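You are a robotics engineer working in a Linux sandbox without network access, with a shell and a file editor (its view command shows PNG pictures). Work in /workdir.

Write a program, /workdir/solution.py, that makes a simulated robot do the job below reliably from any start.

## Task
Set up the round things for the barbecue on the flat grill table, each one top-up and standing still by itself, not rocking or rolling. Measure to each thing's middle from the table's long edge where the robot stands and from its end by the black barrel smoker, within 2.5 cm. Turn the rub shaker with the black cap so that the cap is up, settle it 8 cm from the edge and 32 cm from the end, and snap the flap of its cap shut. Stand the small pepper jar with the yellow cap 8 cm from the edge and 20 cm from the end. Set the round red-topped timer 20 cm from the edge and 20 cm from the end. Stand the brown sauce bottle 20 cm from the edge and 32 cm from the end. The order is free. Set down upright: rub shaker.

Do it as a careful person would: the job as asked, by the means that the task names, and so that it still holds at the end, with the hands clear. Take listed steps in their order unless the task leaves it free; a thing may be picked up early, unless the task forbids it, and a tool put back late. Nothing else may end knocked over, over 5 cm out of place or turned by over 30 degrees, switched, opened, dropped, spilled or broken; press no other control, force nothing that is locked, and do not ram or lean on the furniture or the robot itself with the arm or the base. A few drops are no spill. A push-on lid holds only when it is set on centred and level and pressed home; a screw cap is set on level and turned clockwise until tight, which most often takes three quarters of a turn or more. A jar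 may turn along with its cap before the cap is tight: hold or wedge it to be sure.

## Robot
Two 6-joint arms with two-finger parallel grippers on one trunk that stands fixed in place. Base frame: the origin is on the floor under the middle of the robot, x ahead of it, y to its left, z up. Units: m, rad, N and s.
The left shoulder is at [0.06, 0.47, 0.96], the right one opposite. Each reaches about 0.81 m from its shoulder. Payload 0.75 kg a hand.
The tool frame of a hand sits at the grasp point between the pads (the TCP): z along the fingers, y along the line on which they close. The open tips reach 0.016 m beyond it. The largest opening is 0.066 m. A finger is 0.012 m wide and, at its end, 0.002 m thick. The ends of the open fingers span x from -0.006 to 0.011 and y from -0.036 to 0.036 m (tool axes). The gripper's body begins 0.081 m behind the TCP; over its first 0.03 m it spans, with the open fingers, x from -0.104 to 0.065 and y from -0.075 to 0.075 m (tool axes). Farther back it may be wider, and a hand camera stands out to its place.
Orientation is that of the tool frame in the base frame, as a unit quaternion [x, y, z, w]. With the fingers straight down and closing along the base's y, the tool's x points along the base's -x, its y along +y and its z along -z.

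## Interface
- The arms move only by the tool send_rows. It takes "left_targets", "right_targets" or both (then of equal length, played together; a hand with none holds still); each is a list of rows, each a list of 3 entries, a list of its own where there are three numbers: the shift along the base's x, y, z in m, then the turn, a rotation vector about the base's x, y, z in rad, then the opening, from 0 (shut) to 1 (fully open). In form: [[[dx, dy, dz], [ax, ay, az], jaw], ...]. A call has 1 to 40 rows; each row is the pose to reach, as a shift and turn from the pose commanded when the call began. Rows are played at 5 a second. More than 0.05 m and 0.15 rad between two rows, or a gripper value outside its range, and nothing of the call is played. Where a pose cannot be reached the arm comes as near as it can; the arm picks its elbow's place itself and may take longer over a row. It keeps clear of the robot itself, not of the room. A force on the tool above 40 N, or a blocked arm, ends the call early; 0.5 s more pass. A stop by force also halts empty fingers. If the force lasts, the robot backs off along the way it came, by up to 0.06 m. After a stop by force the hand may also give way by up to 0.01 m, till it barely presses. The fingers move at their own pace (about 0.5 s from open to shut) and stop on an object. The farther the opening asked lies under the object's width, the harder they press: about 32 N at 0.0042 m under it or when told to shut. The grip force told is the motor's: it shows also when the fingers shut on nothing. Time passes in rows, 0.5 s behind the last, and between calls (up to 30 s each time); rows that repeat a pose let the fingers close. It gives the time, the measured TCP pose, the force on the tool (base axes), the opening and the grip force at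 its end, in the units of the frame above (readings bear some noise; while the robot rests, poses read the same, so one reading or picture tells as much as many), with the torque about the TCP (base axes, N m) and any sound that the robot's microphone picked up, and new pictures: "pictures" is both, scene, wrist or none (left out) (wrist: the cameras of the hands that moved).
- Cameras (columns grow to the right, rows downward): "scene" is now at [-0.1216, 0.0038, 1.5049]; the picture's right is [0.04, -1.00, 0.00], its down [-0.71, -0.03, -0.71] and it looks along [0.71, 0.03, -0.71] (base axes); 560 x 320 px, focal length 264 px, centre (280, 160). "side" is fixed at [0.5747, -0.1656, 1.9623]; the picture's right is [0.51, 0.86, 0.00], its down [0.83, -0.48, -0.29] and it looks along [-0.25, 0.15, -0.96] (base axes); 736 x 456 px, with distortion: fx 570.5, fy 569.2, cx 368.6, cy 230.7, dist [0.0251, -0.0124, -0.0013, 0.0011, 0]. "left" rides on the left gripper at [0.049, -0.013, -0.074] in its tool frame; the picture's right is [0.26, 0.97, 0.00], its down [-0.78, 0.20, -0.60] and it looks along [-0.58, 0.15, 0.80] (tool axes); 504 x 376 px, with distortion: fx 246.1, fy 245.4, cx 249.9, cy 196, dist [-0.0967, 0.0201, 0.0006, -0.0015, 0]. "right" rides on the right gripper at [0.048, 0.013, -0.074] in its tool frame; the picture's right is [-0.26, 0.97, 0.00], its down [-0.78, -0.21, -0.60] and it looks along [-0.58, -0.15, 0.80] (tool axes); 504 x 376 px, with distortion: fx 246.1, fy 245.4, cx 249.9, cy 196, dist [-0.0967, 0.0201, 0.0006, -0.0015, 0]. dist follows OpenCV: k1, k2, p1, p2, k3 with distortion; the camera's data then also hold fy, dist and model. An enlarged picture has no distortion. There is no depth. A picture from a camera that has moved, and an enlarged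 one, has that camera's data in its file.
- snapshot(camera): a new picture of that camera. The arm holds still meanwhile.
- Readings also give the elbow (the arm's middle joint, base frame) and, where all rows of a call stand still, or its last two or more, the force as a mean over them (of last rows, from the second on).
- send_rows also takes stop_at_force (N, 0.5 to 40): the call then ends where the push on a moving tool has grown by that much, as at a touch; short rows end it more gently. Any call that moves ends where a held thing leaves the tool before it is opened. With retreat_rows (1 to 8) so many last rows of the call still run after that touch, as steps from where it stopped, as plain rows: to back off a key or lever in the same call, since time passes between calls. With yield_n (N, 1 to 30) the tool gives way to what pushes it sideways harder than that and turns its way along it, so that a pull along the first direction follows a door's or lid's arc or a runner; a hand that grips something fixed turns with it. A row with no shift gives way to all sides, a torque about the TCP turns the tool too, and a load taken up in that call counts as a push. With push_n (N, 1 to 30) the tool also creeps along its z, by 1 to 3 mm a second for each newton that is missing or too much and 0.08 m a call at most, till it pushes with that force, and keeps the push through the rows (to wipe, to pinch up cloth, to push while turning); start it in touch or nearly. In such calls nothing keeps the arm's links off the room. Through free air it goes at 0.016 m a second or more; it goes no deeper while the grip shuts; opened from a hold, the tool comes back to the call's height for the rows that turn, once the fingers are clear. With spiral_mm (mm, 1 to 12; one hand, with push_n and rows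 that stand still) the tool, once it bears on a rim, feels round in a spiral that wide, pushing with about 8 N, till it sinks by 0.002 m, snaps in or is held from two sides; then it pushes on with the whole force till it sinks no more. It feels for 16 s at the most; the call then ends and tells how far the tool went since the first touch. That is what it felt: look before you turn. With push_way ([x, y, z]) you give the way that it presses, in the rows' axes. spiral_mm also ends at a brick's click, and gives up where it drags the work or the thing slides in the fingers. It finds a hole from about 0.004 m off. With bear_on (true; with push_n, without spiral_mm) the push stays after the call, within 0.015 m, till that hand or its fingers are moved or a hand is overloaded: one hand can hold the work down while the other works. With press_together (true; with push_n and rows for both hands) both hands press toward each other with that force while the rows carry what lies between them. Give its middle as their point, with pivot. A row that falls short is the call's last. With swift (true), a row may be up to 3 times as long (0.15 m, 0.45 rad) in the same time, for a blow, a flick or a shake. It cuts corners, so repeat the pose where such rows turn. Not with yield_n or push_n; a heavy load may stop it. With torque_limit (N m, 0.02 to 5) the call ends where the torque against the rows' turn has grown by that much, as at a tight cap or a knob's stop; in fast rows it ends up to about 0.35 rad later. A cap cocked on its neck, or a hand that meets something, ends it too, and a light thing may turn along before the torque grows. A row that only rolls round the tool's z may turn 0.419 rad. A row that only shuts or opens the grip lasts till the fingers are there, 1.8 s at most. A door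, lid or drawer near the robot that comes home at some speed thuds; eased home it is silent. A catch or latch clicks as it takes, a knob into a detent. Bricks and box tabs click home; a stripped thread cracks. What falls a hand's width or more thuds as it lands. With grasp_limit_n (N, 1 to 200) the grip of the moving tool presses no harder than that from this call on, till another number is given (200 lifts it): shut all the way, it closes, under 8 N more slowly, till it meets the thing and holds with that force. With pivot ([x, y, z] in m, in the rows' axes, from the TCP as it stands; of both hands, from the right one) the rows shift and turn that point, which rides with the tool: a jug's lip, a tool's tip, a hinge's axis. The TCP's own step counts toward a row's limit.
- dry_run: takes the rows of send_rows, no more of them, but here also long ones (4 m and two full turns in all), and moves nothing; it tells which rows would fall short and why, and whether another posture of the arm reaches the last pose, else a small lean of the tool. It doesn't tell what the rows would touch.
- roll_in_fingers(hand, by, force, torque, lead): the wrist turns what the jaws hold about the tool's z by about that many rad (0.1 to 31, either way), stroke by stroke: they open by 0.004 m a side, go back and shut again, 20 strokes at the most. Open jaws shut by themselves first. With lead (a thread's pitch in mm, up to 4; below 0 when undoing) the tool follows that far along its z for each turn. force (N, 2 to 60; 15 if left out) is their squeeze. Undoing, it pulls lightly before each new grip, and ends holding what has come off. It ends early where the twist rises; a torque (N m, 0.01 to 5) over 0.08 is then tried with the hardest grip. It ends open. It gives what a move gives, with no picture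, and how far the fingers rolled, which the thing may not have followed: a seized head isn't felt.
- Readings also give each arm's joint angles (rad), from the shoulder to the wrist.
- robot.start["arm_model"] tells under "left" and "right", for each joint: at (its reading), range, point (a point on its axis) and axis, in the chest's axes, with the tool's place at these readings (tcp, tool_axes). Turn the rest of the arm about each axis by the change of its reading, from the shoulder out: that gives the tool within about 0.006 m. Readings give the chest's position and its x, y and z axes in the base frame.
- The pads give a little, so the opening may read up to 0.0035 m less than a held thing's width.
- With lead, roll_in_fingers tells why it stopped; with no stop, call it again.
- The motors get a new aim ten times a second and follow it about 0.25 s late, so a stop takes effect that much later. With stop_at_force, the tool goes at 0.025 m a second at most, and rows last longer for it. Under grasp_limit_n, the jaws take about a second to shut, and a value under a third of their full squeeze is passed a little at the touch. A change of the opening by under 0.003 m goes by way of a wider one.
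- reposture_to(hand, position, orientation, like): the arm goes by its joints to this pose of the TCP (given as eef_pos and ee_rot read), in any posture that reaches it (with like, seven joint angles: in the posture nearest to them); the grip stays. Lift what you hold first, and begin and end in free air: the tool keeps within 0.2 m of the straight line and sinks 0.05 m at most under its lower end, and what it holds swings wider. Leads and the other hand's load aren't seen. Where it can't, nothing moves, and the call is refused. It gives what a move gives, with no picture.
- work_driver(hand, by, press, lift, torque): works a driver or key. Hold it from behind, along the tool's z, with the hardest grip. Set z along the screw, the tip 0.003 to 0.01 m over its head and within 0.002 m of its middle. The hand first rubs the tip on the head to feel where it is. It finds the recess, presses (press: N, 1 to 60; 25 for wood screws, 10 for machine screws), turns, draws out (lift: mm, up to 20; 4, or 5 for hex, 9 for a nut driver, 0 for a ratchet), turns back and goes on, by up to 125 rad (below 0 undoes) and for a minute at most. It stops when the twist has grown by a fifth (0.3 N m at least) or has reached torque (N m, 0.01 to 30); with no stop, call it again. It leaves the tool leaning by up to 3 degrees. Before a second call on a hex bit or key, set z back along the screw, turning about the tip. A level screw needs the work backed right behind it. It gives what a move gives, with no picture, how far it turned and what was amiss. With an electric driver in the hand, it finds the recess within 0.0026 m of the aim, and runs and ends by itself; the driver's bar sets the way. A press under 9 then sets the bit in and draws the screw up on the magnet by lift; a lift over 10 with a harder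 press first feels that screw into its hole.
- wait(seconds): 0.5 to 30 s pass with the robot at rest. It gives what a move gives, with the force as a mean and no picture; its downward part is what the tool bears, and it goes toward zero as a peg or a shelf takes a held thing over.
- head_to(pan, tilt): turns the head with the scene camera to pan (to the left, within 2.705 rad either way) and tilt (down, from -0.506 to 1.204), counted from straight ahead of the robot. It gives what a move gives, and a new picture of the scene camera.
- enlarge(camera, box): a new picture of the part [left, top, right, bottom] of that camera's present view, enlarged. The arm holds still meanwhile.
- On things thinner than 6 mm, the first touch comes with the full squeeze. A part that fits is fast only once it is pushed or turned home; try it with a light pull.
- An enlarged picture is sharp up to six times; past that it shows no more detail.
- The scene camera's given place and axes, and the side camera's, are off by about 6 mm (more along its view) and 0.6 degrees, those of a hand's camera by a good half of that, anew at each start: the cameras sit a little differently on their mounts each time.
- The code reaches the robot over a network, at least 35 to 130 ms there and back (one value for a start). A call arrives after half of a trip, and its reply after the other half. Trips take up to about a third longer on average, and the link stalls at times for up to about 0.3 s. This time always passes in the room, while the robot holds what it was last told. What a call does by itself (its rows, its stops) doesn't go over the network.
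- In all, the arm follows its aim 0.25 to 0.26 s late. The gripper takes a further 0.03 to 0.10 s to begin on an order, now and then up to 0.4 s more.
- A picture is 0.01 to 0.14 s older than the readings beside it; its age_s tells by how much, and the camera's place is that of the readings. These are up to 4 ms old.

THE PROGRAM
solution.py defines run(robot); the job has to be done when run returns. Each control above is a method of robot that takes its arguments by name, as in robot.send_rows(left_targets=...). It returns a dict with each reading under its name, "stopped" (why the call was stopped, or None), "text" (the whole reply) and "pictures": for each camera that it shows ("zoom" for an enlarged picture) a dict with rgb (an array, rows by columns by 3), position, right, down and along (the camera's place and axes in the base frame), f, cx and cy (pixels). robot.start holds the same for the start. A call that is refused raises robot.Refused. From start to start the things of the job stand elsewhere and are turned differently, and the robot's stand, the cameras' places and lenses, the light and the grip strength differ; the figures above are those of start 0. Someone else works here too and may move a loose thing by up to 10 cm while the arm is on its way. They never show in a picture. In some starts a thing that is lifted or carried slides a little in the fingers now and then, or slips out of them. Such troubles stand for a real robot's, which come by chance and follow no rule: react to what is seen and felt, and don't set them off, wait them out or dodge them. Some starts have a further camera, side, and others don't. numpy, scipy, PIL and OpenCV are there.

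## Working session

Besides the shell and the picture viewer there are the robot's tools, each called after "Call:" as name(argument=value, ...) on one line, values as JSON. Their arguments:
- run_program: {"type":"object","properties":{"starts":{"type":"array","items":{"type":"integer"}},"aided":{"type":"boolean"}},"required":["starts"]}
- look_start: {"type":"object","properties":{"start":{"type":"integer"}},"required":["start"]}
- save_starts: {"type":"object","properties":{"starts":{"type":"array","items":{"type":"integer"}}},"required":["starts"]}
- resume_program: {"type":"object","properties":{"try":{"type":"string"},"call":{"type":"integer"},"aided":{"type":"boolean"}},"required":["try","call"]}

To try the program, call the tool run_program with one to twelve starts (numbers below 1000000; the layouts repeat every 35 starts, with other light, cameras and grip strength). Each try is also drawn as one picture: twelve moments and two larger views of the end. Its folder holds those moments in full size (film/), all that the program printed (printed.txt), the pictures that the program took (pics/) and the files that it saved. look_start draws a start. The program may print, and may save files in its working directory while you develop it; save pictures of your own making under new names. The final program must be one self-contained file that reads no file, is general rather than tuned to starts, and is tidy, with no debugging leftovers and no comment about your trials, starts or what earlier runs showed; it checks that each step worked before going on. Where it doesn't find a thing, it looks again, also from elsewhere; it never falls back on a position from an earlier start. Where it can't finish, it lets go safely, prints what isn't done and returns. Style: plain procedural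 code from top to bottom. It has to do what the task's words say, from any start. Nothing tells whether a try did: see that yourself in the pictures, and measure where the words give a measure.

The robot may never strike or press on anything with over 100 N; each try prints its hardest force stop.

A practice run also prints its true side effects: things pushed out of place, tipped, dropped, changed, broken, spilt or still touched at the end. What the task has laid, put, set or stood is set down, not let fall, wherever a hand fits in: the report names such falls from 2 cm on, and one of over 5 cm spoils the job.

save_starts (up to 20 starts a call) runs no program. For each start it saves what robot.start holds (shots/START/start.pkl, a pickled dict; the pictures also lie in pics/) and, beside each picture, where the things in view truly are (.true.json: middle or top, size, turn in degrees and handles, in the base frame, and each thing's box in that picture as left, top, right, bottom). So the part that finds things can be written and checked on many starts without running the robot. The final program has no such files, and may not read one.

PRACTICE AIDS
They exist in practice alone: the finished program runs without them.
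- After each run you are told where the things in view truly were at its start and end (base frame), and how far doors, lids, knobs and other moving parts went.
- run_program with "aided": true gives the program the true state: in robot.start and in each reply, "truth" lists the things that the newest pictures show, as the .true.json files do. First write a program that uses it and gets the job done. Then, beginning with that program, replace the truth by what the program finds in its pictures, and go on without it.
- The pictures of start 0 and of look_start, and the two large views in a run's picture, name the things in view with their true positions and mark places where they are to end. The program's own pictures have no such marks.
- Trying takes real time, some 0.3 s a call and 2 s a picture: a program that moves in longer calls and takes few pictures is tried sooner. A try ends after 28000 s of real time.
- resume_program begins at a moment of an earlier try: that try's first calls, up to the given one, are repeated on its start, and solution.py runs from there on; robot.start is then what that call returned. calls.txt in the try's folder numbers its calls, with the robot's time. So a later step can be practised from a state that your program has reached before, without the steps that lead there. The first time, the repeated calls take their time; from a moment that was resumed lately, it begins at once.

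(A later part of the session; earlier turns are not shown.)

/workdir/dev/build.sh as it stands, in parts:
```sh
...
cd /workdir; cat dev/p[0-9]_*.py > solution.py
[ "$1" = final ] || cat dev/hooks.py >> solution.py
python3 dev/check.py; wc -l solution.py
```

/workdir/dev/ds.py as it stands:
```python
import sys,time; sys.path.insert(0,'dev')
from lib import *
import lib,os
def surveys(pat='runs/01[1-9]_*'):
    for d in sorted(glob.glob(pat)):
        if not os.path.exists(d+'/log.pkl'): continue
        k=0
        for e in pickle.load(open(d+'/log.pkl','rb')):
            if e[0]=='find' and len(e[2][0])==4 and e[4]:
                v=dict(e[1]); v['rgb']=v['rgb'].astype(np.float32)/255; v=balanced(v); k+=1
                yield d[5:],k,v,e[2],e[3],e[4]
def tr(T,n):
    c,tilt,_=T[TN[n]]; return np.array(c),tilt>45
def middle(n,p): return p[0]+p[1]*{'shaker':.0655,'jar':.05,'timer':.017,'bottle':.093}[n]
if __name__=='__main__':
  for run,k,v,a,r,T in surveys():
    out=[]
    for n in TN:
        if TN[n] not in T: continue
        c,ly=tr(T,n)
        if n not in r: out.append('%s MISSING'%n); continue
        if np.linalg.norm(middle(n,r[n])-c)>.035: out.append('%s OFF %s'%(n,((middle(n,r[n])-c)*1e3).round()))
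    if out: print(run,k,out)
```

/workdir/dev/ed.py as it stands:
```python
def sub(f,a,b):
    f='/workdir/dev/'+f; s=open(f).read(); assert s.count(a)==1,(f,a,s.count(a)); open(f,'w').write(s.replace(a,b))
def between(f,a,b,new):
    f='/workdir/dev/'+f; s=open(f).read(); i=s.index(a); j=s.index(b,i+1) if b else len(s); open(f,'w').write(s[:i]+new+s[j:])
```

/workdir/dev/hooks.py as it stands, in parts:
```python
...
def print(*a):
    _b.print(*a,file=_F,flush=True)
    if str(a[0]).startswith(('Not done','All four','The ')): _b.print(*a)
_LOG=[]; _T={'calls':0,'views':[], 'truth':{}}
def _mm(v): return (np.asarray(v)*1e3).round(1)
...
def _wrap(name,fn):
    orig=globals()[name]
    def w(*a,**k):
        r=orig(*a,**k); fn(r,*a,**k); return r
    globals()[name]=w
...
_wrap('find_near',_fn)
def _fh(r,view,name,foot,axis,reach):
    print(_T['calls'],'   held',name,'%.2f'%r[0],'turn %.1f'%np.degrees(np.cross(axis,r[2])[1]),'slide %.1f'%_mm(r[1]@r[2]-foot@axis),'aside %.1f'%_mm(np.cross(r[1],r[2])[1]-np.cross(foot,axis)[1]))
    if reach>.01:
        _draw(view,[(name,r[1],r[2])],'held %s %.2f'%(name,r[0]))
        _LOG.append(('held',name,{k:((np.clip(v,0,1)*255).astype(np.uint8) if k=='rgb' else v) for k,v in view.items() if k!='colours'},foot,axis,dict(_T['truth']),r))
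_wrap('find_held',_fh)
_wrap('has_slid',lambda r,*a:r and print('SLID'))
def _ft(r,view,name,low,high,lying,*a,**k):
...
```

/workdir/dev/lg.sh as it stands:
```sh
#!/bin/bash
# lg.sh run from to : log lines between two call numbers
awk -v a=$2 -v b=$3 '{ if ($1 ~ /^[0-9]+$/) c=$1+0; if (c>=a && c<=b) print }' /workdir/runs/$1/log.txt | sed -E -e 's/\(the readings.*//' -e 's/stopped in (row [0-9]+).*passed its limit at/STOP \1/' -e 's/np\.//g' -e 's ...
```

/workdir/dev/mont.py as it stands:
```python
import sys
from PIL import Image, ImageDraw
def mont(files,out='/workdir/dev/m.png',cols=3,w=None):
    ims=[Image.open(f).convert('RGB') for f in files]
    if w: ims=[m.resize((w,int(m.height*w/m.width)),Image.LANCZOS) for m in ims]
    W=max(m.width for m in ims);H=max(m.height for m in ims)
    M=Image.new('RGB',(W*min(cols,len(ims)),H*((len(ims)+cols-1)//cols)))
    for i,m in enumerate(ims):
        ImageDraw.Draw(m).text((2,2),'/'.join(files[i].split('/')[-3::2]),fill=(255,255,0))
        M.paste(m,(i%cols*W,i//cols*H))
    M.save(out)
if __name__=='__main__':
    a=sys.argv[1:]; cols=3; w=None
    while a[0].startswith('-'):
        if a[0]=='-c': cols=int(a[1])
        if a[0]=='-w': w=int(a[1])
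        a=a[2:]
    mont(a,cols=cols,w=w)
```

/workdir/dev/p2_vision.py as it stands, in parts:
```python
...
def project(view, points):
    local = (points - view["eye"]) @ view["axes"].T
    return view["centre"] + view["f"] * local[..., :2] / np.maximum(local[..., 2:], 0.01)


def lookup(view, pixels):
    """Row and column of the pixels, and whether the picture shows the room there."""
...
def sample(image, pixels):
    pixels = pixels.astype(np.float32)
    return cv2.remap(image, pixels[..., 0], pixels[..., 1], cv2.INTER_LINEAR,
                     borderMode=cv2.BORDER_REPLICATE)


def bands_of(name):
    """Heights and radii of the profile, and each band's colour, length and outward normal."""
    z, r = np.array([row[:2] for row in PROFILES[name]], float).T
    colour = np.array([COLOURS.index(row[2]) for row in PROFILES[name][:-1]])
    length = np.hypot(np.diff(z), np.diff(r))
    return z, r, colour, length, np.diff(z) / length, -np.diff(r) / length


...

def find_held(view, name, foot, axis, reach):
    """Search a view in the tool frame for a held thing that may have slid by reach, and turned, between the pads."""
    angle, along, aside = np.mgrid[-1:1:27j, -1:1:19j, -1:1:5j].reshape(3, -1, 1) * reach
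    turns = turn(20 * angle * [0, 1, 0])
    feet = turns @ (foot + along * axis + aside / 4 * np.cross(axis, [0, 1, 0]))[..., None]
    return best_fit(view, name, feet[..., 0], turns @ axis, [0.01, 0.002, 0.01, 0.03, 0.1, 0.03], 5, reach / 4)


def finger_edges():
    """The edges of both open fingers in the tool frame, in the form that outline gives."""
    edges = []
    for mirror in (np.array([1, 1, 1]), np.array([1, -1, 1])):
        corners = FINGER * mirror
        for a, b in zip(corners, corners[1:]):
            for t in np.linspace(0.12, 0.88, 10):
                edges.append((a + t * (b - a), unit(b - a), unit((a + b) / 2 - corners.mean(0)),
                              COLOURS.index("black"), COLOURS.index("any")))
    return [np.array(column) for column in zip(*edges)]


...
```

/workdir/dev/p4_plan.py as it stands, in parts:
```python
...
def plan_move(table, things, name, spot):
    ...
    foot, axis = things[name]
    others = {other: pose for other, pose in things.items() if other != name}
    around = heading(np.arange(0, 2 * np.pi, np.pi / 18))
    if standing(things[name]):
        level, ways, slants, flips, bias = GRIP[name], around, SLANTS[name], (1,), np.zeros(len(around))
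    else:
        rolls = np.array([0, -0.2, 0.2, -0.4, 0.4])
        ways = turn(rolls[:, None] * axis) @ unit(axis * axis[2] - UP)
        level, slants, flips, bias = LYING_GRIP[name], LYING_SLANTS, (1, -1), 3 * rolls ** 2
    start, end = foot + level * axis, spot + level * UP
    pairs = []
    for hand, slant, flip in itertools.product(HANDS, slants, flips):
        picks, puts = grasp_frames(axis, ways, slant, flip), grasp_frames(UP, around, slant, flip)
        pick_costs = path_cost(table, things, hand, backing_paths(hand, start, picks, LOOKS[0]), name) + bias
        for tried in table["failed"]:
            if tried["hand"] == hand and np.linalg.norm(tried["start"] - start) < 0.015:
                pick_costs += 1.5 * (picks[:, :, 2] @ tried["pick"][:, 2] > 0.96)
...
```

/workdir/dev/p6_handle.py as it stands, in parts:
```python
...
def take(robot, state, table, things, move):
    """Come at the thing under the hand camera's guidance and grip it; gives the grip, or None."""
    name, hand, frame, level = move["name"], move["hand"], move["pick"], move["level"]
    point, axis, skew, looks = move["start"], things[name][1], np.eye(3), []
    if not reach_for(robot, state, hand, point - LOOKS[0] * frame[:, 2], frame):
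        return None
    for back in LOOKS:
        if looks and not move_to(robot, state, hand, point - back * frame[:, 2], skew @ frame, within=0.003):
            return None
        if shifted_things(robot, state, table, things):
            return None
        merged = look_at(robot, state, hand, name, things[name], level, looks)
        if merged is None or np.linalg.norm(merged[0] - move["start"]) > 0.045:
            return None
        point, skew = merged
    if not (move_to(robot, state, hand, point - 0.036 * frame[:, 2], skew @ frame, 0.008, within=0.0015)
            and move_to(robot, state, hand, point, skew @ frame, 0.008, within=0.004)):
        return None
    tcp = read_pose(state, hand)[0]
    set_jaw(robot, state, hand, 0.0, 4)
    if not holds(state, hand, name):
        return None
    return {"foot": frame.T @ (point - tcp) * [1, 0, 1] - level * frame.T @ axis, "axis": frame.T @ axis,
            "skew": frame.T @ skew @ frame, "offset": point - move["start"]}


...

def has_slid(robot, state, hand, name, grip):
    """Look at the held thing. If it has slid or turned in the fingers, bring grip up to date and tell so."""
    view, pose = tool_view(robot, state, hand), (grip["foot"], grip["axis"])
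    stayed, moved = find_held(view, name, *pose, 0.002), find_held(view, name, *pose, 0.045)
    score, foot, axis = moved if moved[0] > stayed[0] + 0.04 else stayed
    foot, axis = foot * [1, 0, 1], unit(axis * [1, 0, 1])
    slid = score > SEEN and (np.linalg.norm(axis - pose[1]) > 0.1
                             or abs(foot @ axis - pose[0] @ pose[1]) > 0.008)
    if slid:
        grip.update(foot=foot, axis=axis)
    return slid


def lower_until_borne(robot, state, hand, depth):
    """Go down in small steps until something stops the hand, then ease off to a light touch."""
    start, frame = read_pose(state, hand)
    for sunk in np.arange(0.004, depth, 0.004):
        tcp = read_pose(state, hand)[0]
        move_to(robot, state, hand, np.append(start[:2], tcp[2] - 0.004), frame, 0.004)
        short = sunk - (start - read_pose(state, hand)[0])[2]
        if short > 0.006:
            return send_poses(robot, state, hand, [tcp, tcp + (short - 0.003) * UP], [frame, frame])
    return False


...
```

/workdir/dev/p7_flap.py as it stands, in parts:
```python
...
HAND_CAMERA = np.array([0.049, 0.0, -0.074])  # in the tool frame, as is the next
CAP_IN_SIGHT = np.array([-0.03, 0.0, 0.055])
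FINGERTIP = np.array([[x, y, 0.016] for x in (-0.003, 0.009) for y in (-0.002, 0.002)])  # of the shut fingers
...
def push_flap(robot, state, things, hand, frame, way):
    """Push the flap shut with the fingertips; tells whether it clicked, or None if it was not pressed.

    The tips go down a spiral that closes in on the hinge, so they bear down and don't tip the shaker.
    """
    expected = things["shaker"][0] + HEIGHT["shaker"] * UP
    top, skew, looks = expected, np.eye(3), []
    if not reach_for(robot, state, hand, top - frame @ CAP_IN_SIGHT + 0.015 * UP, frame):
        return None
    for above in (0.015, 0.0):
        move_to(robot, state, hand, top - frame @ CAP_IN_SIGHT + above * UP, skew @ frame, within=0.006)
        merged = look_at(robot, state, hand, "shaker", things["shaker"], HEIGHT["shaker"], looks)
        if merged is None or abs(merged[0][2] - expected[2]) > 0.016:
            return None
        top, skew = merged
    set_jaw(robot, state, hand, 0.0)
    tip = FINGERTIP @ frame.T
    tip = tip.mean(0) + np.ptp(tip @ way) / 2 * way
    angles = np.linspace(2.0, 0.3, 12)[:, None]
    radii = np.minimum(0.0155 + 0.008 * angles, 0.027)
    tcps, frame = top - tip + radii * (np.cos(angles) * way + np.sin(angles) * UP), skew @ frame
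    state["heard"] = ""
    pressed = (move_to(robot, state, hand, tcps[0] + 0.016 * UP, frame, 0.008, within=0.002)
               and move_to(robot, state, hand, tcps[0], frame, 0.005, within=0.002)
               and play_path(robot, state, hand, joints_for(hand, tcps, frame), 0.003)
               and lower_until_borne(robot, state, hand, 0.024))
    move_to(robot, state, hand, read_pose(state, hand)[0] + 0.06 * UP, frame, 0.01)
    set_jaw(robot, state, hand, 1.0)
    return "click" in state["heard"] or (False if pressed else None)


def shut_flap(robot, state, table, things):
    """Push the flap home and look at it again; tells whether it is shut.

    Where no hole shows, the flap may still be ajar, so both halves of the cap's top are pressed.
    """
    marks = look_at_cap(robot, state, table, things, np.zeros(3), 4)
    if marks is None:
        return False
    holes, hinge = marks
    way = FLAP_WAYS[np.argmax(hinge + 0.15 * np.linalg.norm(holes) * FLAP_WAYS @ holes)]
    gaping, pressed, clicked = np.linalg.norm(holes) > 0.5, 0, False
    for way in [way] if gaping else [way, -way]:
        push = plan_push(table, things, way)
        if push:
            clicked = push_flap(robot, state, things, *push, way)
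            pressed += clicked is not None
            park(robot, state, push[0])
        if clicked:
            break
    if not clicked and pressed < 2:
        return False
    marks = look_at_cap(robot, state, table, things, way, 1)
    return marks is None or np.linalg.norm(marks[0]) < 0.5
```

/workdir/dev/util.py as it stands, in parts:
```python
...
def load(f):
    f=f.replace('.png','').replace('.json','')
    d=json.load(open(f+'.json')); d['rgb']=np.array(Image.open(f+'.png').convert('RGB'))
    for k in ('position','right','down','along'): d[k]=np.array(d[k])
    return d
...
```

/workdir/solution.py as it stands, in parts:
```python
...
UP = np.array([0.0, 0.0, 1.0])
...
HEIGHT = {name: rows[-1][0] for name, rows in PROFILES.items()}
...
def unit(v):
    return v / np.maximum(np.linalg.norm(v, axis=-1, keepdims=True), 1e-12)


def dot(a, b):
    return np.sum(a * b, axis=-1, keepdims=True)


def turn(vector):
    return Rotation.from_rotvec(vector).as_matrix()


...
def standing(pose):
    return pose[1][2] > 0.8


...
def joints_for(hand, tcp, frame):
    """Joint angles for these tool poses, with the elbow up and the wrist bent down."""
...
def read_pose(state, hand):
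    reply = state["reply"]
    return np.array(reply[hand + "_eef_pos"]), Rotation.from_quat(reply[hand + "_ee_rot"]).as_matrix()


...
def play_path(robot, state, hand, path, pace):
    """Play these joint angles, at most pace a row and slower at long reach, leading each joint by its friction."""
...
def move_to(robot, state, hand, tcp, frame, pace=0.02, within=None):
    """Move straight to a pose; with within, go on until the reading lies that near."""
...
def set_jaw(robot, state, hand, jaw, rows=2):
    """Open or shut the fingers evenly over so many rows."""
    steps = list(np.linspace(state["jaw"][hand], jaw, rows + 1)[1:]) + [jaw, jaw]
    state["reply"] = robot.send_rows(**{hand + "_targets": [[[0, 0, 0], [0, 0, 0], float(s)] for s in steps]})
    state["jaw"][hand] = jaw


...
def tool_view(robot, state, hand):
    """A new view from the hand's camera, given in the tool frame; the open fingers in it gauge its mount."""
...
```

View /workdir/dev/m.png

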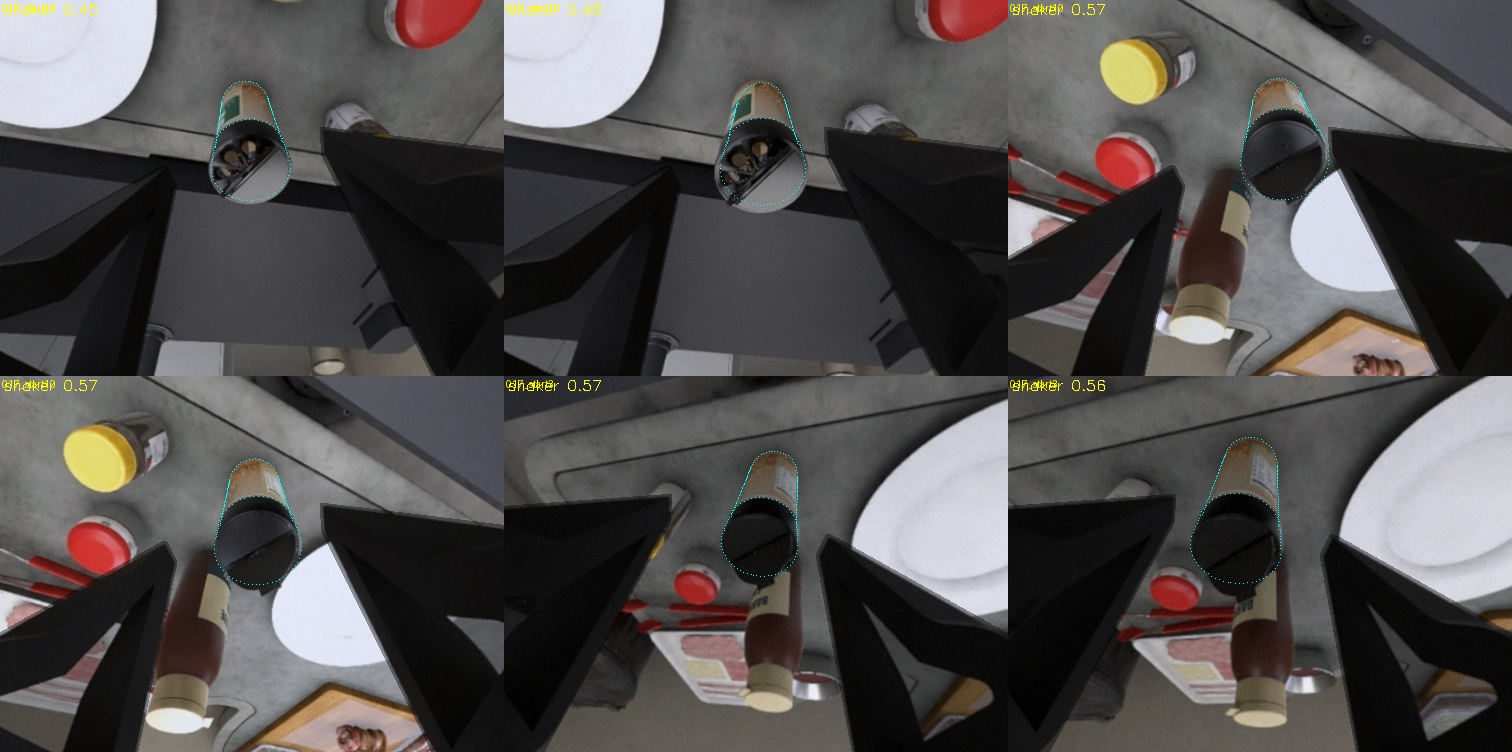

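```bash
cd /workdir/dev; python3 - <<'E'
from ed import *
between('p2_vision.py','def find_held(','def finger_edges(','''def skin_pattern(view, points):
    """The changes of colour along and around grids of points on a thing's side, and where they are seen."""
    pixels = project(view, points)
    level = sample(np.log(cv2.GaussianBlur(view["rgb"], (0, 0), 3.5) + 0.05), pixels.reshape(len(points), -1, 2))
    level, shown = level.reshape(points.shape), lookup(view, pixels)[2]
    changes = np.concatenate([level[:, 1:, 1:] - level[:, :-1, 1:], level[:, 1:, 1:] - level[:, 1:, :-1]], axis=3)
    return np.clip(changes, -0.3, 0.3), shown[:, 1:, 1:] & shown[:, :-1, 1:] & shown[:, 1:, :-1]


def track_held(before, after, name, foot, axis):
    """Follow a held thing by its print from one view to another, both given in the tool frame.

    Between the pads it can only turn about the tool's y and slide. Gives its new foot and axis.
    """
    levels, angles = np.arange(0.002, HEIGHT[name], 0.003), np.linspace(-0.8, 0.8, 11)[:, None]
    front = unit(before["eye"] - foot - dot(before["eye"] - foot, axis) * axis)
    radii = np.interp(levels, *bands_of(name)[:2])[:, None, None]
    skin = foot + levels[:, None, None] * axis + radii * (np.cos(angles) * front + np.sin(angles) * np.cross(axis, front))
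    skin = skin[lookup(before, project(before, skin))[2].any(1)]
    pattern, seen = skin_pattern(before, skin[None])

    def best_of(slips):
        turns = turn(slips[:, :1] * [0, 1, 0])
        shifts = slips[:, 1:] @ [axis, np.cross(axis, [0, 1, 0])]
        found, shown = skin_pattern(after, (skin + shifts[:, None, None]) @ np.swapaxes(turns, 1, 2)[:, None])
        both = (seen & shown)[..., None]
        a, b = (unit((changes * both).reshape(len(slips), -1)) for changes in (pattern, found))
        scores = (a * b).sum(1) * (both.sum((1, 2, 3)) / (seen.sum() + 1)) ** 0.3 - np.abs(slips) @ [0.1, 1, 3]
        i = scores.argmax()
        return scores[i], turns[i] @ (foot + shifts[i]), turns[i] @ axis

    stayed = best_of(np.mgrid[-0.04:0.04:3j, -0.002:0.002:3j, -0.002:0.002:3j].reshape(3, -1).T)
    if stayed[0] > 0.7:
        return foot, axis
    slips = np.mgrid[-0.8:0.8:41j, -0.04:0.04:41j, -0.012:0.012:9j].reshape(3, -1).T
    moved = max((best_of(part) for part in np.array_split(slips, 10)), key=lambda fit: fit[0])
    return moved[1:] if moved[0] > max(stayed[0] + 0.1, 0.35) else (foot, axis)


''')
between('p6_handle.py','def has_slid(','def lower_until_borne(','''def has_slid(robot, state, hand, name, grip):
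    """Look at the held thing. If it has slid or turned in the fingers, bring grip up to date and tell so."""
    view = tool_view(robot, state, hand)
    foot, axis = track_held(grip["view"], view, name, grip["foot"], grip["axis"])
    slid = np.linalg.norm(axis - grip["axis"]) > 0.06 or np.linalg.norm(foot - grip["foot"]) > 0.006
    if slid:
        grip.update(view=view, foot=foot, axis=axis)
    return slid


''')
sub('p6_handle.py','''    if not (move_to(robot, state, hand, point - 0.036 * frame[:, 2], skew @ frame, 0.008, within=0.0015)
            and move_to(robot, state, hand, point, skew @ frame, 0.008, within=0.004)):
        return None
    tcp = read_pose(state, hand)[0]
    set_jaw(robot, state, hand, 0.0, 4)
''','''    aim = point - (0 if standing(things[name]) else 0.004) * frame[:, 2]  # keeps the tips off what it lies on
    if not (move_to(robot, state, hand, aim - 0.036 * frame[:, 2], skew @ frame, 0.008, within=0.0015)
            and move_to(robot, state, hand, aim, skew @ frame, 0.008)):
        return None
    tcp = read_pose(state, hand)[0]
    if np.linalg.norm(tcp - aim) > 0.01:
        return None
    set_jaw(robot, state, hand, 0.0, 4)
''')
sub('p6_handle.py',''', "offset": point - move["start"]}''',''', "offset": point - move["start"], "view": tool_view(robot, state, hand)}''')
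sub('p4_plan.py','3 * rolls ** 2','12 * rolls ** 2')
between('p7_flap.py','    set_jaw(robot, state, hand, 0.0)\n','def shut_flap(','''    set_jaw(robot, state, hand, 0.0)
    corners, sight, frame = FINGERTIP @ frame.T, frame @ (CAP_IN_SIGHT - HAND_CAMERA), skew @ frame
    tip = np.append(corners.mean(0)[:2], corners[:, 2].min())
    behind = top - tip - 0.014 * way
    state["heard"] = ""
    pressed = (move_to(robot, state, hand, behind + 0.045 * UP, frame, 0.008, within=0.003)
               and move_to(robot, state, hand, behind + 0.018 * UP, frame, 0.006)
               and lower_until_borne(robot, state, hand, 0.042))
    if pressed and "click" not in state["heard"]:
        top = top + sight * np.clip(read_pose(state, hand)[0][2] - behind[2], -0.018, 0.018) / sight[2]
        angles = np.linspace(2.0, 0.3, 12)[:, None]
        radii = np.minimum(0.0155 + 0.008 * angles, 0.027)
        tcps = top - tip - np.ptp(corners @ way) / 2 * way + radii * (np.cos(angles) * way + np.sin(angles) * UP)
        pressed = (move_to(robot, state, hand, tcps[0], frame, 0.005, within=0.002)
                   and play_path(robot, state, hand, joints_for(hand, tcps, frame), 0.003)
                   and lower_until_borne(robot, state, hand, 0.024))
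    move_to(robot, state, hand, read_pose(state, hand)[0] + 0.06 * UP, frame, 0.01)
    set_jaw(robot, state, hand, 1.0)
    return "click" in state["heard"] or (False if pressed else None)


''')
sub('p7_flap.py','''    The tips go down a spiral that closes in on the hinge, so they bear down and don't tip the shaker.
''','''    The tips first feel the height of the cap behind the hinge. Then they go down a spiral that
    closes in on the hinge, so they bear down and don't tip the shaker.
''')
between('hooks.py','def _fh(',"_wrap('has_slid'",'''def _pk(view): return {k:((np.clip(v,0,1)*255).astype(np.uint8) if k=='rgb' else v) for k,v in view.items() if k!='colours'}
def _fh(r,before,view,name,foot,axis):
    print(_T['calls'],'   held',name,'turn %.1f'%np.degrees(np.cross(axis,r[1])[1]),'slide %.1f'%_mm(r[0]@r[1]-foot@axis),'aside %.1f'%_mm(np.cross(r[0],r[1])[1]-np.cross(foot,axis)[1]))
    _LOG.append(('held',name,_pk(before),_pk(view),foot,axis,_T['calls'],_T.pop('induced',None),r))
_wrap('track_held',_fh)
_INDUCE=[(-.3,0),(.25,.008),(0,.012),(.35,-.01),(-.2,.01)]
def _ind(grip,robot,state,table,things,move):
    if grip and _INDUCE:
        a,d=_INDUCE.pop(0); h=move['hand']; tcp,R=read_pose(state,h)
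        set_jaw(robot,state,h,1.0); move_to(robot,state,h,tcp+d*things[move['name']][1],R@turn(np.array([0,a,0])),.005,within=.002); set_jaw(robot,state,h,0.0,4)
        t2,R2=read_pose(state,h); f=R2.T@(tcp+R@grip['foot']-t2); x=R2.T@R@grip['axis']; _T['induced']=(f,x)
        print('INDUCED turn %.1f'%np.degrees(np.cross(grip['axis'],x)[1]),'slide %.1f'%_mm(f@x-grip['foot']@grip['axis']),'aside %.1f'%_mm(np.cross(f,x)[1]-np.cross(grip['foot'],grip['axis'])[1]))
_wrap('take',_ind)
''')
E
./build.sh; cd ..; python3 -c "import ast;ast.parse(open('solution.py').read())"; cat > dev/t20.py <<'E'
from ds import *
# smoke test of the tracker on the two in-hand views of each carry in run 017
for d in sorted(glob.glob('runs/017_*')):
    H=[e for e in pickle.load(open(d+'/log.pkl','rb')) if e[0]=='held']
    for a,b in zip(H,H[1:]):
        if a[1]!=b[1]: continue
        va,vb=[dict(e[2],rgb=e[2]['rgb'].astype(np.float32)/255) for e in (a,b)]
        t=time.time(); f,x=track_held(va,vb,a[1],a[3],a[4]); print(d[5:],a[1],np.degrees(np.cross(a[4],x)[1]).round(1),((f-a[3])*1e3).round(1),'%.1fs'%(time.time()-t))
E
timeout 300 python3 dev/t20.py
```

```text
1462 solution.py
017_start10 timer 0.0 [0. 0. 0.] 0.0s
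017_start10 jar 0.0 [0. 0. 0.] 0.0s
017_start10 bottle 0.0 [0. 0. 0.] 0.0s
017_start10 bottle 0.0 [0. 0. 0.] 0.0s
017_start10 bottle 0.0 [0. 0. 0.] 0.0s
017_start10 shaker 0.0 [0. 0. 0.] 1.3s
017_start10 shaker 0.0 [0. 0. 0.] 1.7s
017_start10 shaker 0.0 [0. 0. 0.] 0.0s
017_start3 timer 0.0 [0. 0. 0.] 0.0s
017_start3 jar 0.0 [0. 0. 0.] 1.4s
017_start3 shaker 0.0 [0. 0. 0.] 1.6s
017_start3 shaker 0.0 [0. 0. 0.] 0.0s
017_start3 bottle 0.0 [0. 0. 0.] 1.2s
017_start3 shaker 0.0 [0. 0. 0.] 0.0s
017_start5 jar 0.0 [0. 0. 0.] 0.0s
017_start5 timer 0.0 [0. 0. 0.] 0.0s
017_start5 shaker 0.0 [0. 0. 0.] 0.0s
017_start5 bottle 0.0 [0. 0. 0.] 1.2s
```

Call:
run_program(starts=[10,11], aided=true)

```text
start 10: the program ran to its end; ended at 546 s after 276 calls; force stops 0; side effects: none; picture: runs/018_start10/film.png
truly, at the start (base frame, m): barbecue rub shaker middle [0.366, 0.144, 0.834], turned -89.0 degrees; grill table front top [0.33, 0.435, 0.8], turned -90.0 degrees; shaker flap middle [0.284, 0.143, 0.84], turned to 62.0 degrees (shut 0.0, open 130.0); spice jar middle [0.582, -0.121, 0.85], turned 93.0 degrees; kitchen timer middle [0.461, -0.083, 0.817], turned 145.0 degrees; barbecue sauce bottle middle [0.551, 0.068, 0.893], turned -168.0 degrees
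truly, at the end (base frame, m): barbecue rub shaker middle [0.284, -0.102, 0.865], turned 49.0 degrees; grill table front top [0.33, 0.435, 0.8], turned -90.0 degrees; shaker flap middle [0.294, -0.095, 0.936], turned to -0.0 degrees (shut 0.0, open 130.0); spice jar middle [0.282, -0.226, 0.85], turned 94.0 degrees; kitchen timer middle [0.397, -0.223, 0.817], turned 146.0 degrees; barbecue sauce bottle middle [0.397, -0.107, 0.893], turned -148.0 degrees; lid middle [0.282, -0.226, 0.894], turned 94.0 degrees; dial middle [0.397, -0.223, 0.848], turned to 0.0 degrees (shut 0.0, open 355.0); sauce flip lid middle [0.397, -0.106, 0.991], turned to -0.0 degrees (shut 0.0, open 150.0); black sifter cap middle [0.284, -0.102, 0.925], turned 49.0 degrees
truly, parts that move: shaker flap turns from 0 (shut) to 130 (open) degrees: 62 at the start, 0 to 62 on the way, -0 at the end; dial turns from 0 (shut) to 355 (open) degrees: 0 at the start, 0 to 0 on the way, 0 at the end; sauce flip lid turns from 0 (shut) to 150 (open) degrees: -0 at the start, -0 to -0 on the way, -0 at the end
All four things stand on their places, flap shut.

start 11: the program ran to its end; ended at 602 s after 329 calls; force stops 0; side effects: none; picture: runs/018_start11/film.png
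truly, at the start (base frame, m): barbecue rub shaker middle [0.366, 0.344, 0.834], turned -89.0 degrees; grill table front top [0.33, 0.635, 0.8], turned -90.0 degrees; shaker flap middle [0.284, 0.343, 0.84], turned to 62.0 degrees (shut 0.0, open 130.0); spice jar middle [0.542, 0.097, 0.85], turned 14.0 degrees; kitchen timer middle [0.561, 0.185, 0.817], turned 147.0 degrees; barbecue sauce bottle middle [0.732, 0.274, 0.893], turned 13.0 degrees; black sifter cap middle [0.307, 0.346, 0.834], turned -89.0 degrees; dinner plate middle [0.36, 0.31, 0.812], turned -90.0 degrees; smoker lid middle [0.599, -0.511, 0.872], turned to -0.0 degrees (shut 0.0, open 102.0)
truly, at the end (base frame, m): barbecue rub shaker middle [0.282, 0.09, 0.865], turned 14.0 degrees; grill table front top [0.33, 0.635, 0.8], turned -90.0 degrees; shaker flap middle [0.295, 0.089, 0.936], turned to -0.0 degrees (shut 0.0, open 130.0); spice jar middle [0.279, -0.03, 0.85], turned 43.0 degrees; kitchen timer middle [0.395, -0.031, 0.817], turned 163.0 degrees; barbecue sauce bottle middle [0.406, 0.095, 0.893], turned -56.0 degrees; dinner plate middle [0.36, 0.31, 0.812], turned -90.0 degrees; smoker lid middle [0.599, -0.511, 0.872], turned to -0.0 degrees (shut 0.0, open 102.0); sauce flip lid middle [0.406, 0.095, 0.991], turned to -0.0 degrees (shut 0.0, open 150.0)
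truly, parts that move: shaker flap turns from 0 (shut) to 130 (open) degrees: 62 at the start, -0 to 62 on the way, -0 at the end; smoker lid turns from 0 (shut) to 102 (open) degrees: -0 at the start, -0 to -0 on the way, -0 at the end; dial turns from 0 (shut) to 355 (open) degrees: 0 at the start, 0 to 0 on the way, 0 at the end; sauce flip lid turns from 0 (shut) to 150 (open) degrees: -0 at the start, -0 to -0 on the way, -0 at the end
All four things stand on their places, flap shut.
```

```bash
cd /workdir; for r in 018_start10 018_start11; do echo == $r; grep -E 'PLAN|INDUCED|held|CARRY|PUSH|FLAP|STOP|stopped|thud|TAKE None' runs/$r/log.txt | sed -E 's/ +/ /g' | cut -c1-100; done
```

```text
== 018_start10
PLAN timer/r c0.5 sl0.95 az-20>-20 [ 0.4003 -0.2286 0.8 ]
INDUCED turn 17.1 slide -1.7 aside 0.9
26 held timer turn 0.0 slide 0.0 aside 0.0
30 held timer turn 0.0 slide 0.0 aside 0.0
CARRY True
PLAN jar/r c0.6 sl0.85 az0>0 [ 0.2803 -0.2276 0.8 ]
INDUCED turn -14.0 slide -9.8 aside 1.4
62 held jar turn -15.8 slide -6.0 aside 0.0
66 held jar turn 0.0 slide 0.0 aside 0.0
CARRY True
PLAN bottle/l c0.5 sl0.65 az-50>-50 [ 0.4013 -0.1086 0.8 ]
INDUCED turn 0.1 slide -13.6 aside -0.8
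101 held bottle turn 13.6 slide -12.0 aside -3.0
103 mv l [ 0.5246 -0.0254 1.0249] err [131.4 81.7 18.6] lat 147.5 9.4deg F [3.0, -3.8, -0.4] w 0.0 s
CARRY False
PLAN bottle/l c0.3 sl0.65 az-50>-50 [ 0.4013 -0.1086 0.8 ]
INDUCED turn -19.4 slide 8.8 aside 1.4
131 held bottle turn -9.1 slide 12.0 aside 3.0
CARRY False
PLAN shaker/l c2.9 sl0.40 az-1>-120 [ 0.2813 -0.1076 0.8 ]
INDUCED turn 11.3 slide -7.3 aside -0.1
162 held shaker turn 11.4 slide -6.0 aside -0.0
166 held shaker turn 0.0 slide 0.0 aside 0.0
CARRY True
PLAN bottle/r c0.4 sl0.65 az70>90 [ 0.4013 -0.1086 0.8 ]
195 held bottle turn 0.0 slide 0.0 aside 0.0
200 held bottle turn 0.0 slide 0.0 aside 0.0
CARRY True
PUSH None
FLAP False
PUSH None
FLAP False
PUSH True
FLAP True
== 018_start11
PLAN timer/l c0.8 sl1.10 az-50>-30 [ 0.3863 -0.0369 0.8 ]
INDUCED turn 17.4 slide -1.8 aside 1.9
29 held timer turn 15.8 slide 2.0 aside -3.0
34 held timer turn 0.0 slide 0.0 aside 0.0
CARRY True
PLAN jar/l c0.5 sl1.00 az-40>0 [ 0.2663 -0.0373 0.8 ]
INDUCED turn -14.2 slide -8.4 aside 0.2
68 held jar turn -13.6 slide -4.0 aside 3.0
74 held jar turn 0.0 slide 0.0 aside 0.0
CARRY True
PLAN jar/r c0.4 sl0.85 az-0>0 [ 0.2663 -0.0373 0.8 ]
INDUCED turn -0.3 slide -12.7 aside 0.4
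106 held jar turn -2.3 slide -10.0 aside 0.0
111 held jar turn 0.0 slide 0.0 aside 0.0
CARRY True
PLAN shaker/l c3.8 sl0.40 az-0>-160 [0.2659 0.0827 0.8 ]
INDUCED turn -19.4 slide 10.4 aside 0.2
146 held shaker turn -15.8 slide -2.0 aside 6.0
150 held shaker turn 0.0 slide 0.0 aside 0.0
CARRY True
PLAN bottle/l c0.5 sl0.65 az-20>-90 [0.3859 0.0831 0.8 ]
INDUCED turn 11.2 slide -9.7 aside -1.5
181 held bottle turn 4.6 slide -8.0 aside -0.0
187 held bottle turn 0.0 slide 0.0 aside 0.0
CARRY True
PLAN bottle/l c0.4 sl0.65 az-120>-120 [0.3859 0.0831 0.8 ]
211 held bottle turn 0.0 slide 0.0 aside 0.0
215 held bottle turn 0.0 slide 0.0 aside 0.0
CARRY True
PLAN shaker/l c0.6 sl0.70 az0>0 [0.2659 0.0827 0.8 ]
244 held shaker turn 0.0 slide 0.0 aside 0.0
248 held shaker turn 0.0 slide 0.0 aside 0.0
CARRY True
PUSH False
FLAP False
PUSH True
FLAP True
```

```bash
cd /workdir; W=130 dev/lg.sh 018_start10 207 264 | grep -v 'merged\|find\|jaw' | cut -c1-110 | sed -E 's/lat.*deg//; s/ w 0.0.*//' ; echo; W=130 dev/lg.sh 018_start11 262 292 | grep -v 'find\|jaw'| cut -c1-110| sed -E 's/lat.*deg//; s/ w 0.0.*//'
```

```text
207 mv r [0.3993 -0.1107 0.958 ] err [0.6 1.2 3.9]  F [1.8, 1.3, 8.6]
 borne True
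210 mv r [0.3971 -0.1614 0.9991] err [0.7 3. 4. ]  F [12.8, 8.1, -4.0]
211 mv r [0.3034 -0.4721 1.1653] err [3.1 -2.1 7.3]  F [-7.4, 1.1, -9.1]
212 SURVEY {'bottle': ([-2.8, 1.3], True_), 'jar': ([1.6, 2.8], True_), 'timer': ([-2.2, 5.4], True_), 'shaker
214 mv l [0.3031 -0.0675 0.973 ] err [0.6 -1.8 -11.9]  F [2.3, -4.2, 6.5]
215 near shaker 0.54 vs expected [1.2 6.8 -3.8] axis [0.013 -0.026 1. ]
 CAP az -119 el 45 holes 2.29 dir 49 hinge 35 0.13
217 mv l [0.3034 0.4705 1.1675] err [3.1 0.5 9.5]  F [0.9, -0.6, 4.0]
219 mv r [0.3062 -0.0852 1.0005] err [-4.5 1.1 -6. ]  F [1.6, 1.9, 6.2]
220 mv r [0.3127 -0.0851 1.0029] err [2. 1.2 -3.6]  F [12.1, 18.5, 4.9]
221 near shaker 0.45 vs expected [-7. 5.9 -19.9] axis [0.007 -0.044 0.999]
PUSH None
223 mv r [0.3029 -0.4722 1.1678] err [2.6 -2.2 9.8]  F [1.8, -2.3, 5.6]
FLAP False
224 SURVEY {'bottle': ([-2.8, 1.3], True_), 'jar': ([1.6, 2.8], True_), 'timer': ([-2.2, 5.4], True_), 'shaker
226 mv l [0.2994 -0.0661 0.9775] err [-3.4 -0.2 -7.4]  F [2.7, -4.7, 6.9]
227 near shaker 0.54 vs expected [0.6 6.8 -4.6] axis [0.012 -0.028 1. ]
 CAP az -118 el 46 holes 2.35 dir 47 hinge 25 0.20
229 mv l [0.3053 0.469 1.1687] err [5. -1. 10.7]  F [1.0, 0.0, 5.6]
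231 mv r [0.3068 -0.0841 1.0036] err [-4.3 2.4 -2.9]  F [2.6, 2.3, 6.6]
232 mv r [0.3144 -0.0876 1.0013] err [3.3 -1.1 -5.2]  F [12.5, 19.6, 5.1]
233 mv r [0.3092 -0.086 1.0067] err [-1.9 0.5 0.2]  F [9.8, 14.2, 0.8]
234 near shaker 0.42 vs expected [-7.4 -2.3 -14.7] axis [-0.01 0.091 0.996]
235 mv r [0.3016 -0.0781 0.9794] err [-0.7 -1.8 3.6]  F [-9.8, -16.8, -5.4]
236 near shaker 0.45 vs expected [0.7 5.7 -13.7] axis [0.038 -0.011 0.999]
PUSH None
238 mv r [0.3023 -0.469 1.1656] err [2. 1. 7.6]  F [0.2, 1.1, 5.3]
FLAP False
239 SURVEY {'bottle': ([-2.7, 1.2], True_), 'jar': ([1.6, 2.8], True_), 'timer': ([-2.3, 5.4], True_), 'shaker
241 mv l [0.2994 -0.0653 0.9782] err [-3.3 0.4 -6.7]  F [2.8, -3.6, 5.8]
242 near shaker 0.55 vs expected [0.9 6.8 -4.5] axis [0.009 -0.027 1. ]
 CAP az -118 el 46 holes 2.34 dir 47 hinge 25 0.19
244 mv l [0.3038 0.4699 1.1664] err [3.5 -0.1 8.4]  F [0.1, -0.9, 2.9]
245 mv r [0.2559 -0.1157 1.0052] err [-3.2 0.6 -1.3]  F [0.9, 0.2, 4.8]
246 mv r [0.2595 -0.1169 1.0065] err [0.4 -0.6 0. ]  F [-9.2, -13.6, -6.4]
247 near shaker 0.61 vs expected [-8.4 10. 2.1] axis [0.001 -0.036 0.999]
248 mv r [0.2519 -0.1107 0.9918] err [1.2 0.1 -1.1]  F [9.5, 15.9, 3.4]
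249 near shaker 0.60 vs expected [0.7 1. 1.4] axis [-0.003 -0.036 0.999]
251 mv r [0.2679 -0.1006 1.0005] err [1. -0.6 0.9]  F [-9.0, -14.6, -6.2]
252 mv r [0.2669 -0.0999 0.9722] err [-0. 0.1 -0.4]  F [2.0, 1.4, 6.9]
253 mv r [0.2665 -0.0996 0.9689] err [-0.4 0.3 0.7]  F [1.6, 2.0, 6.2]
254 mv r [0.2671 -0.1001 0.9638] err [0.2 -0.2 -1.1]  F [0.0, 3.2, 6.4]
255 mv r [0.2674 -0.0997 0.961 ] err [0.5 0.2 1.2]  F [1.1, 0.0, 6.1]
256 mv r [0.2673 -0.1001 0.9561] err [0.4 -0.2 -0.9]  F [2.4, 3.3, 7.0]
257 mv r [0.2667 -0.1002 0.9525] err [-0.2 -0.3 0.4]  F [1.6, 3.1, 6.9]
 TRUTH rub shaker ((0.283, -0.102, 0.865), 0
258 mv r [0.2665 -0.1 0.9518] err [-0.4 -0.1 3.3]  F [1.5, 3.2, 12.2]
 TRUTH rub shaker ((0.284, -0.102, 0.865), 0
259 mv r [0.2664 -0.0999 0.9517] err [-0.5 -0. 3.9]  F [-5.3, -9.3, 8.9]
 TRUTH rub shaker ((0.283, -0.102, 0.866), 0
 borne True
 TRUTH rub shaker ((0.284, -0.102, 0.865), 0
261 mv r [0.2654 -0.1001 0.9728] err [0.1 0.4 -3.6]  F [-0.7, 0.6, -9.6]
262 mv r [0.2661 -0.0992 0.9766] err [0.8 1.3 0.2]  F [7.5, 14.8, -0.1]
 TRUTH shaker flap ((0.294, -0.096, 0.939), None, 14.1)
263 mv r [0.2908 -0.0897 0.9578] err [-0.2 -1.1 0.7]  F [-3.0, -4.4, 3.0]
 SOUND ['heard: click']
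 TRUTH shaker flap ((0.294, -0.096, 0.936), None, 0.0)
264 mv r [0.2908 -0.0899 0.9547] err [-0. -0.2 0.9]  F [1.2, 2.0, 7.1]
 TRUTH rub shaker ((0.284, -0.101, 0.866), 1

262 mv r [0.2831 0.045 0.9817] err [-2.7 -1.1 -3.2]  F [2.3, 3.0, 6.7]
263 near shaker 0.55 vs expected [14.7 15.9 -2.1] axis [-0.055 0.002 0.998]
 CAP az 110 el 43 holes 1.25 dir -27 hinge 0 0.25
265 mv r [0.3015 -0.4677 1.1645] err [1.2 2.3 6.5]  F [0.5, 0.6, 5.0]
266 mv l [0.2394 0.0953 1.003 ] err [-2.2 -1.1 -3.5]  F [0.4, -4.3, 7.3]
267 mv l [0.2416 0.0971 1.0057] err [-0. 0.7 -0.8]  F [-2.2, 1.2, -4.2]
268 near shaker 0.59 vs expected [4.8 11.3 -3.9] axis [-0.003 0.047 0.999]
 merged [0.272 0.0987 0.9324] [-2.3 -0.1 -0. ]
269 mv l [0.2449 0.1133 0.9892] err [-1.1 -0.4 1.8]  F [8.7, -16.7, 3.5]
270 near shaker 0.55 vs expected [3.8 -4.4 2.5] axis [-0.058 0.106 0.993]
 merged [0.2705 0.1002 0.9326] [-4.1 -1.5 0.6]
272 mv l [0.2595 0.1001 0.9913] err [0.4 1.4 -2.3]  F [-8.2, 13.3, -2.8]
273 mv l [0.2587 0.0974 0.9692] err [-0.4 -1.3 2.6]  F [1.6, -4.1, 6.1]
274 mv l [0.2587 0.0985 0.963 ] err [0. 1.1 -2.2]  F [1.9, -3.8, 5.9]
275 mv l [0.2571 0.097 0.9599] err [-1.6 -0.4 0.9]  F [-1.9, 4.8, -0.2]
276 mv l [0.2577 0.0976 0.9568] err [-1. 0.2 0.9]  F [2.0, -4.3, 6.1]
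277 mv l [0.2588 0.0977 0.9557] err [0.1 0.3 2.9]  F [-1.6, 1.5, 8.7]
 TRUTH rub shaker ((0.282, 0.09, 0.866), 1
278 mv l [0.2587 0.0967 0.9556] err [0. -0.7 3.9]  F [1.3, -3.1, 15.8]
 TRUTH rub shaker ((0.282, 0.09, 0.866), 0
 borne True
 TRUTH rub shaker ((0.282, 0.091, 0.865), 0
280 mv l [0.251 0.1007 0.9758] err [-1. -0.1 -4.4]  F [-0.7, 1.3, -9.6]
281 mv l [0.2538 0.1004 0.9816] err [1.8 -0.4 1.4]  F [0.0, 0.0, -6.4]
282 mv l [0.2538 0.0987 0.9814] err [1.8 -2.1 1.2]  F [8.2, -15.1, 3.6]
 TRUTH rub shaker ((0.283, 0.091, 0.866), 1
 TRUTH shaker flap ((0.293, 0.09, 0.947), None, 57.7)
283 mv l [0.2812 0.1015 0.9608] err [0.9 0.7 -0.1]  F [0.6, -3.7, 7.0]
 TRUTH rub shaker ((0.285, 0.091, 0.866), 3
284 mv l [0.2819 0.1021 0.9556] err [0.7 0.6 -1.2]  F [4.5, -8.6, 10.2]
 TRUTH rub shaker ((0.284, 0.09, 0.866), 2
285 mv l [0.2801 0.1007 0.9555] err [-1.1 -0.8 3.9]  F [3.4, -7.6, 14.3]
 TRUTH rub shaker ((0.285, 0.09, 0.866), 2
286 mv l [0.2809 0.1015 0.9553] err [-0.3 0. 3.8]  F [-0.4, -3.4, 13.7]
 TRUTH rub shaker ((0.284, 0.09, 0.866), 2
 borne True
 TRUTH rub shaker ((0.282, 0.091, 0.865), 0
288 mv l [0.2835 0.1013 1.0125] err [3.1 -0.9 -2.9]  F [-0.5, 1.9, -9.8]
PUSH False
290 mv l [0.3024 0.4702 1.1612] err [2.1 0.2 3.2]  F [2.4, -1.7, 7.6]
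FLAP False
291 SURVEY {'bottle': ([3.1, 1.5], True_), 'jar': ([-2.4, -0.9], True_), 'timer': ([-6.8, -2.5], True_), 'shak
```

```bash
cd /workdir; W=130 dev/lg.sh 018_start11 293 325 | grep -v 'find\|jaw'| cut -c1-110| sed -E 's/lat.*deg//; s/ w 0.0.*//'; cd runs; python3 ../dev/mont.py -c 2 -w 756 018_start11/dbg_268_*.jpg 018_start11/dbg_270_*.jpg $(ls 018_start11/dbg_29[5-9]_*.jpg 018_start11/dbg_30[0-5]_*.jpg | tail -2)
```

```text
293 mv r [0.285 0.0438 0.9817] err [-1.8 -1.7 -3.2]  F [1.6, 2.9, 6.3]
294 near shaker 0.55 vs expected [14.8 15.8 -2.5] axis [-0.06 0.007 0.998]
 CAP az 111 el 43 holes 1.58 dir -20 hinge 0 0.25
296 mv r [0.3024 -0.4692 1.1666] err [2.1 0.8 8.6]  F [0.9, 0.7, 5.3]
297 mv l [0.2444 0.1017 1.0067] err [-3. -0.4 0.2]  F [1.9, -4.4, 6.8]
298 mv l [0.2473 0.1032 1.0044] err [-0.1 1.1 -2.1]  F [-8.7, 14.5, -6.5]
299 near shaker 0.58 vs expected [6.3 8.1 -3.1] axis [-0.042 0.099 0.994]
 merged [0.2696 0.1015 0.9315] [-4.9 -2. -0. ]
300 mv l [0.2498 0.1208 0.9884] err [1.4 -1.9 1.9]  F [7.5, -15.0, 3.3]
301 near shaker 0.54 vs expected [-2.9 2.2 1.4] axis [0.077 0.016 0.997]
 merged [0.2748 0.0969 0.934 ] [-3. 1.2 2.5]
303 mv l [0.2621 0.0973 0.9933] err [-0.8 2.5 -1.7]  F [-8.6, 15.8, -6.9]
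304 mv l [0.2628 0.0937 0.994 ] err [-0.1 -1.1 -1. ]  F [-8.4, 14.2, -3.9]
305 mv l [0.264 0.0958 0.9698] err [1.1 1. 1.8]  F [1.8, -3.7, 7.5]
306 mv l [0.2632 0.0939 0.9671] err [-0.8 -1.9 1.3]  F [0.1, 1.7, 3.9]
307 mv l [0.2647 0.0969 0.9614] err [0.7 1.1 -1.7]  F [2.6, -4.8, 5.6]
308 mv l [0.2637 0.0959 0.9595] err [-0.3 0.1 2.1]  F [3.0, -3.8, 6.3]
309 mv l [0.264 0.0952 0.956 ] err [-0. -0.6 0.5]  F [1.2, 0.0, 5.2]
310 mv l [0.264 0.0946 0.9547] err [0. -1.2 2.7]  F [4.8, -10.3, 15.1]
 TRUTH rub shaker ((0.283, 0.091, 0.865), 0
311 mv l [0.2642 0.095 0.9546] err [0.2 -0.8 3.9]  F [5.1, -10.6, 17.9]
 TRUTH rub shaker ((0.282, 0.091, 0.866), 1
 borne True
 TRUTH rub shaker ((0.282, 0.091, 0.865), 0
313 mv l [0.2591 0.1005 0.9693] err [1.1 3.7 -9.9]  F [-3.0, 6.1, -7.6]
314 mv l [0.258 0.0947 0.9755] err [-0. -2.1 -3.7]  F [-1.3, 2.5, -8.5]
315 mv l [0.2603 0.0971 0.9793] err [2.3 0.3 0.1]  F [6.9, -14.6, 0.6]
 TRUTH shaker flap ((0.293, 0.09, 0.942), None, 30.2)
316 mv l [0.2848 0.0965 0.9615] err [-1.6 -0.3 1.6]  F [1.0, -4.6, 7.3]
 TRUTH rub shaker ((0.282, 0.091, 0.866), 0
 TRUTH shaker flap ((0.294, 0.09, 0.938), None, 8.9)
317 mv l [0.2844 0.0969 0.9575] err [-0.4 0.4 -0. ]  F [2.5, -4.2, 7.0]
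 SOUND ['heard: click']
 TRUTH rub shaker ((0.283, 0.09, 0.866), 0
 TRUTH shaker flap ((0.295, 0.089, 0.936), None, -0.0)
318 mv l [0.2855 0.0968 0.9563] err [0.7 0.3 2.8]  F [5.4, -10.0, 15.4]
 TRUTH rub shaker ((0.283, 0.09, 0.866), 1
319 mv l [0.2861 0.0963 0.9565] err [1.3 -0.2 4.2]  F [4.4, -4.1, 12.6]
 TRUTH rub shaker ((0.283, 0.09, 0.866), 0
 borne True
 TRUTH rub shaker ((0.282, 0.09, 0.865), 0
321 mv l [0.2851 0.0978 1.0126] err [-0.3 1.2 -3.8]  F [-3.2, 2.5, -8.8]
PUSH True
323 mv l [0.3031 0.4713 1.1642] err [2.8 1.3 6.2]  F [2.7, -0.9, 8.1]
325 mv r [0.2844 0.0456 0.9775] err [-2.4 0.1 -7.4]  F [1.5, 2.0, 6.5]
```

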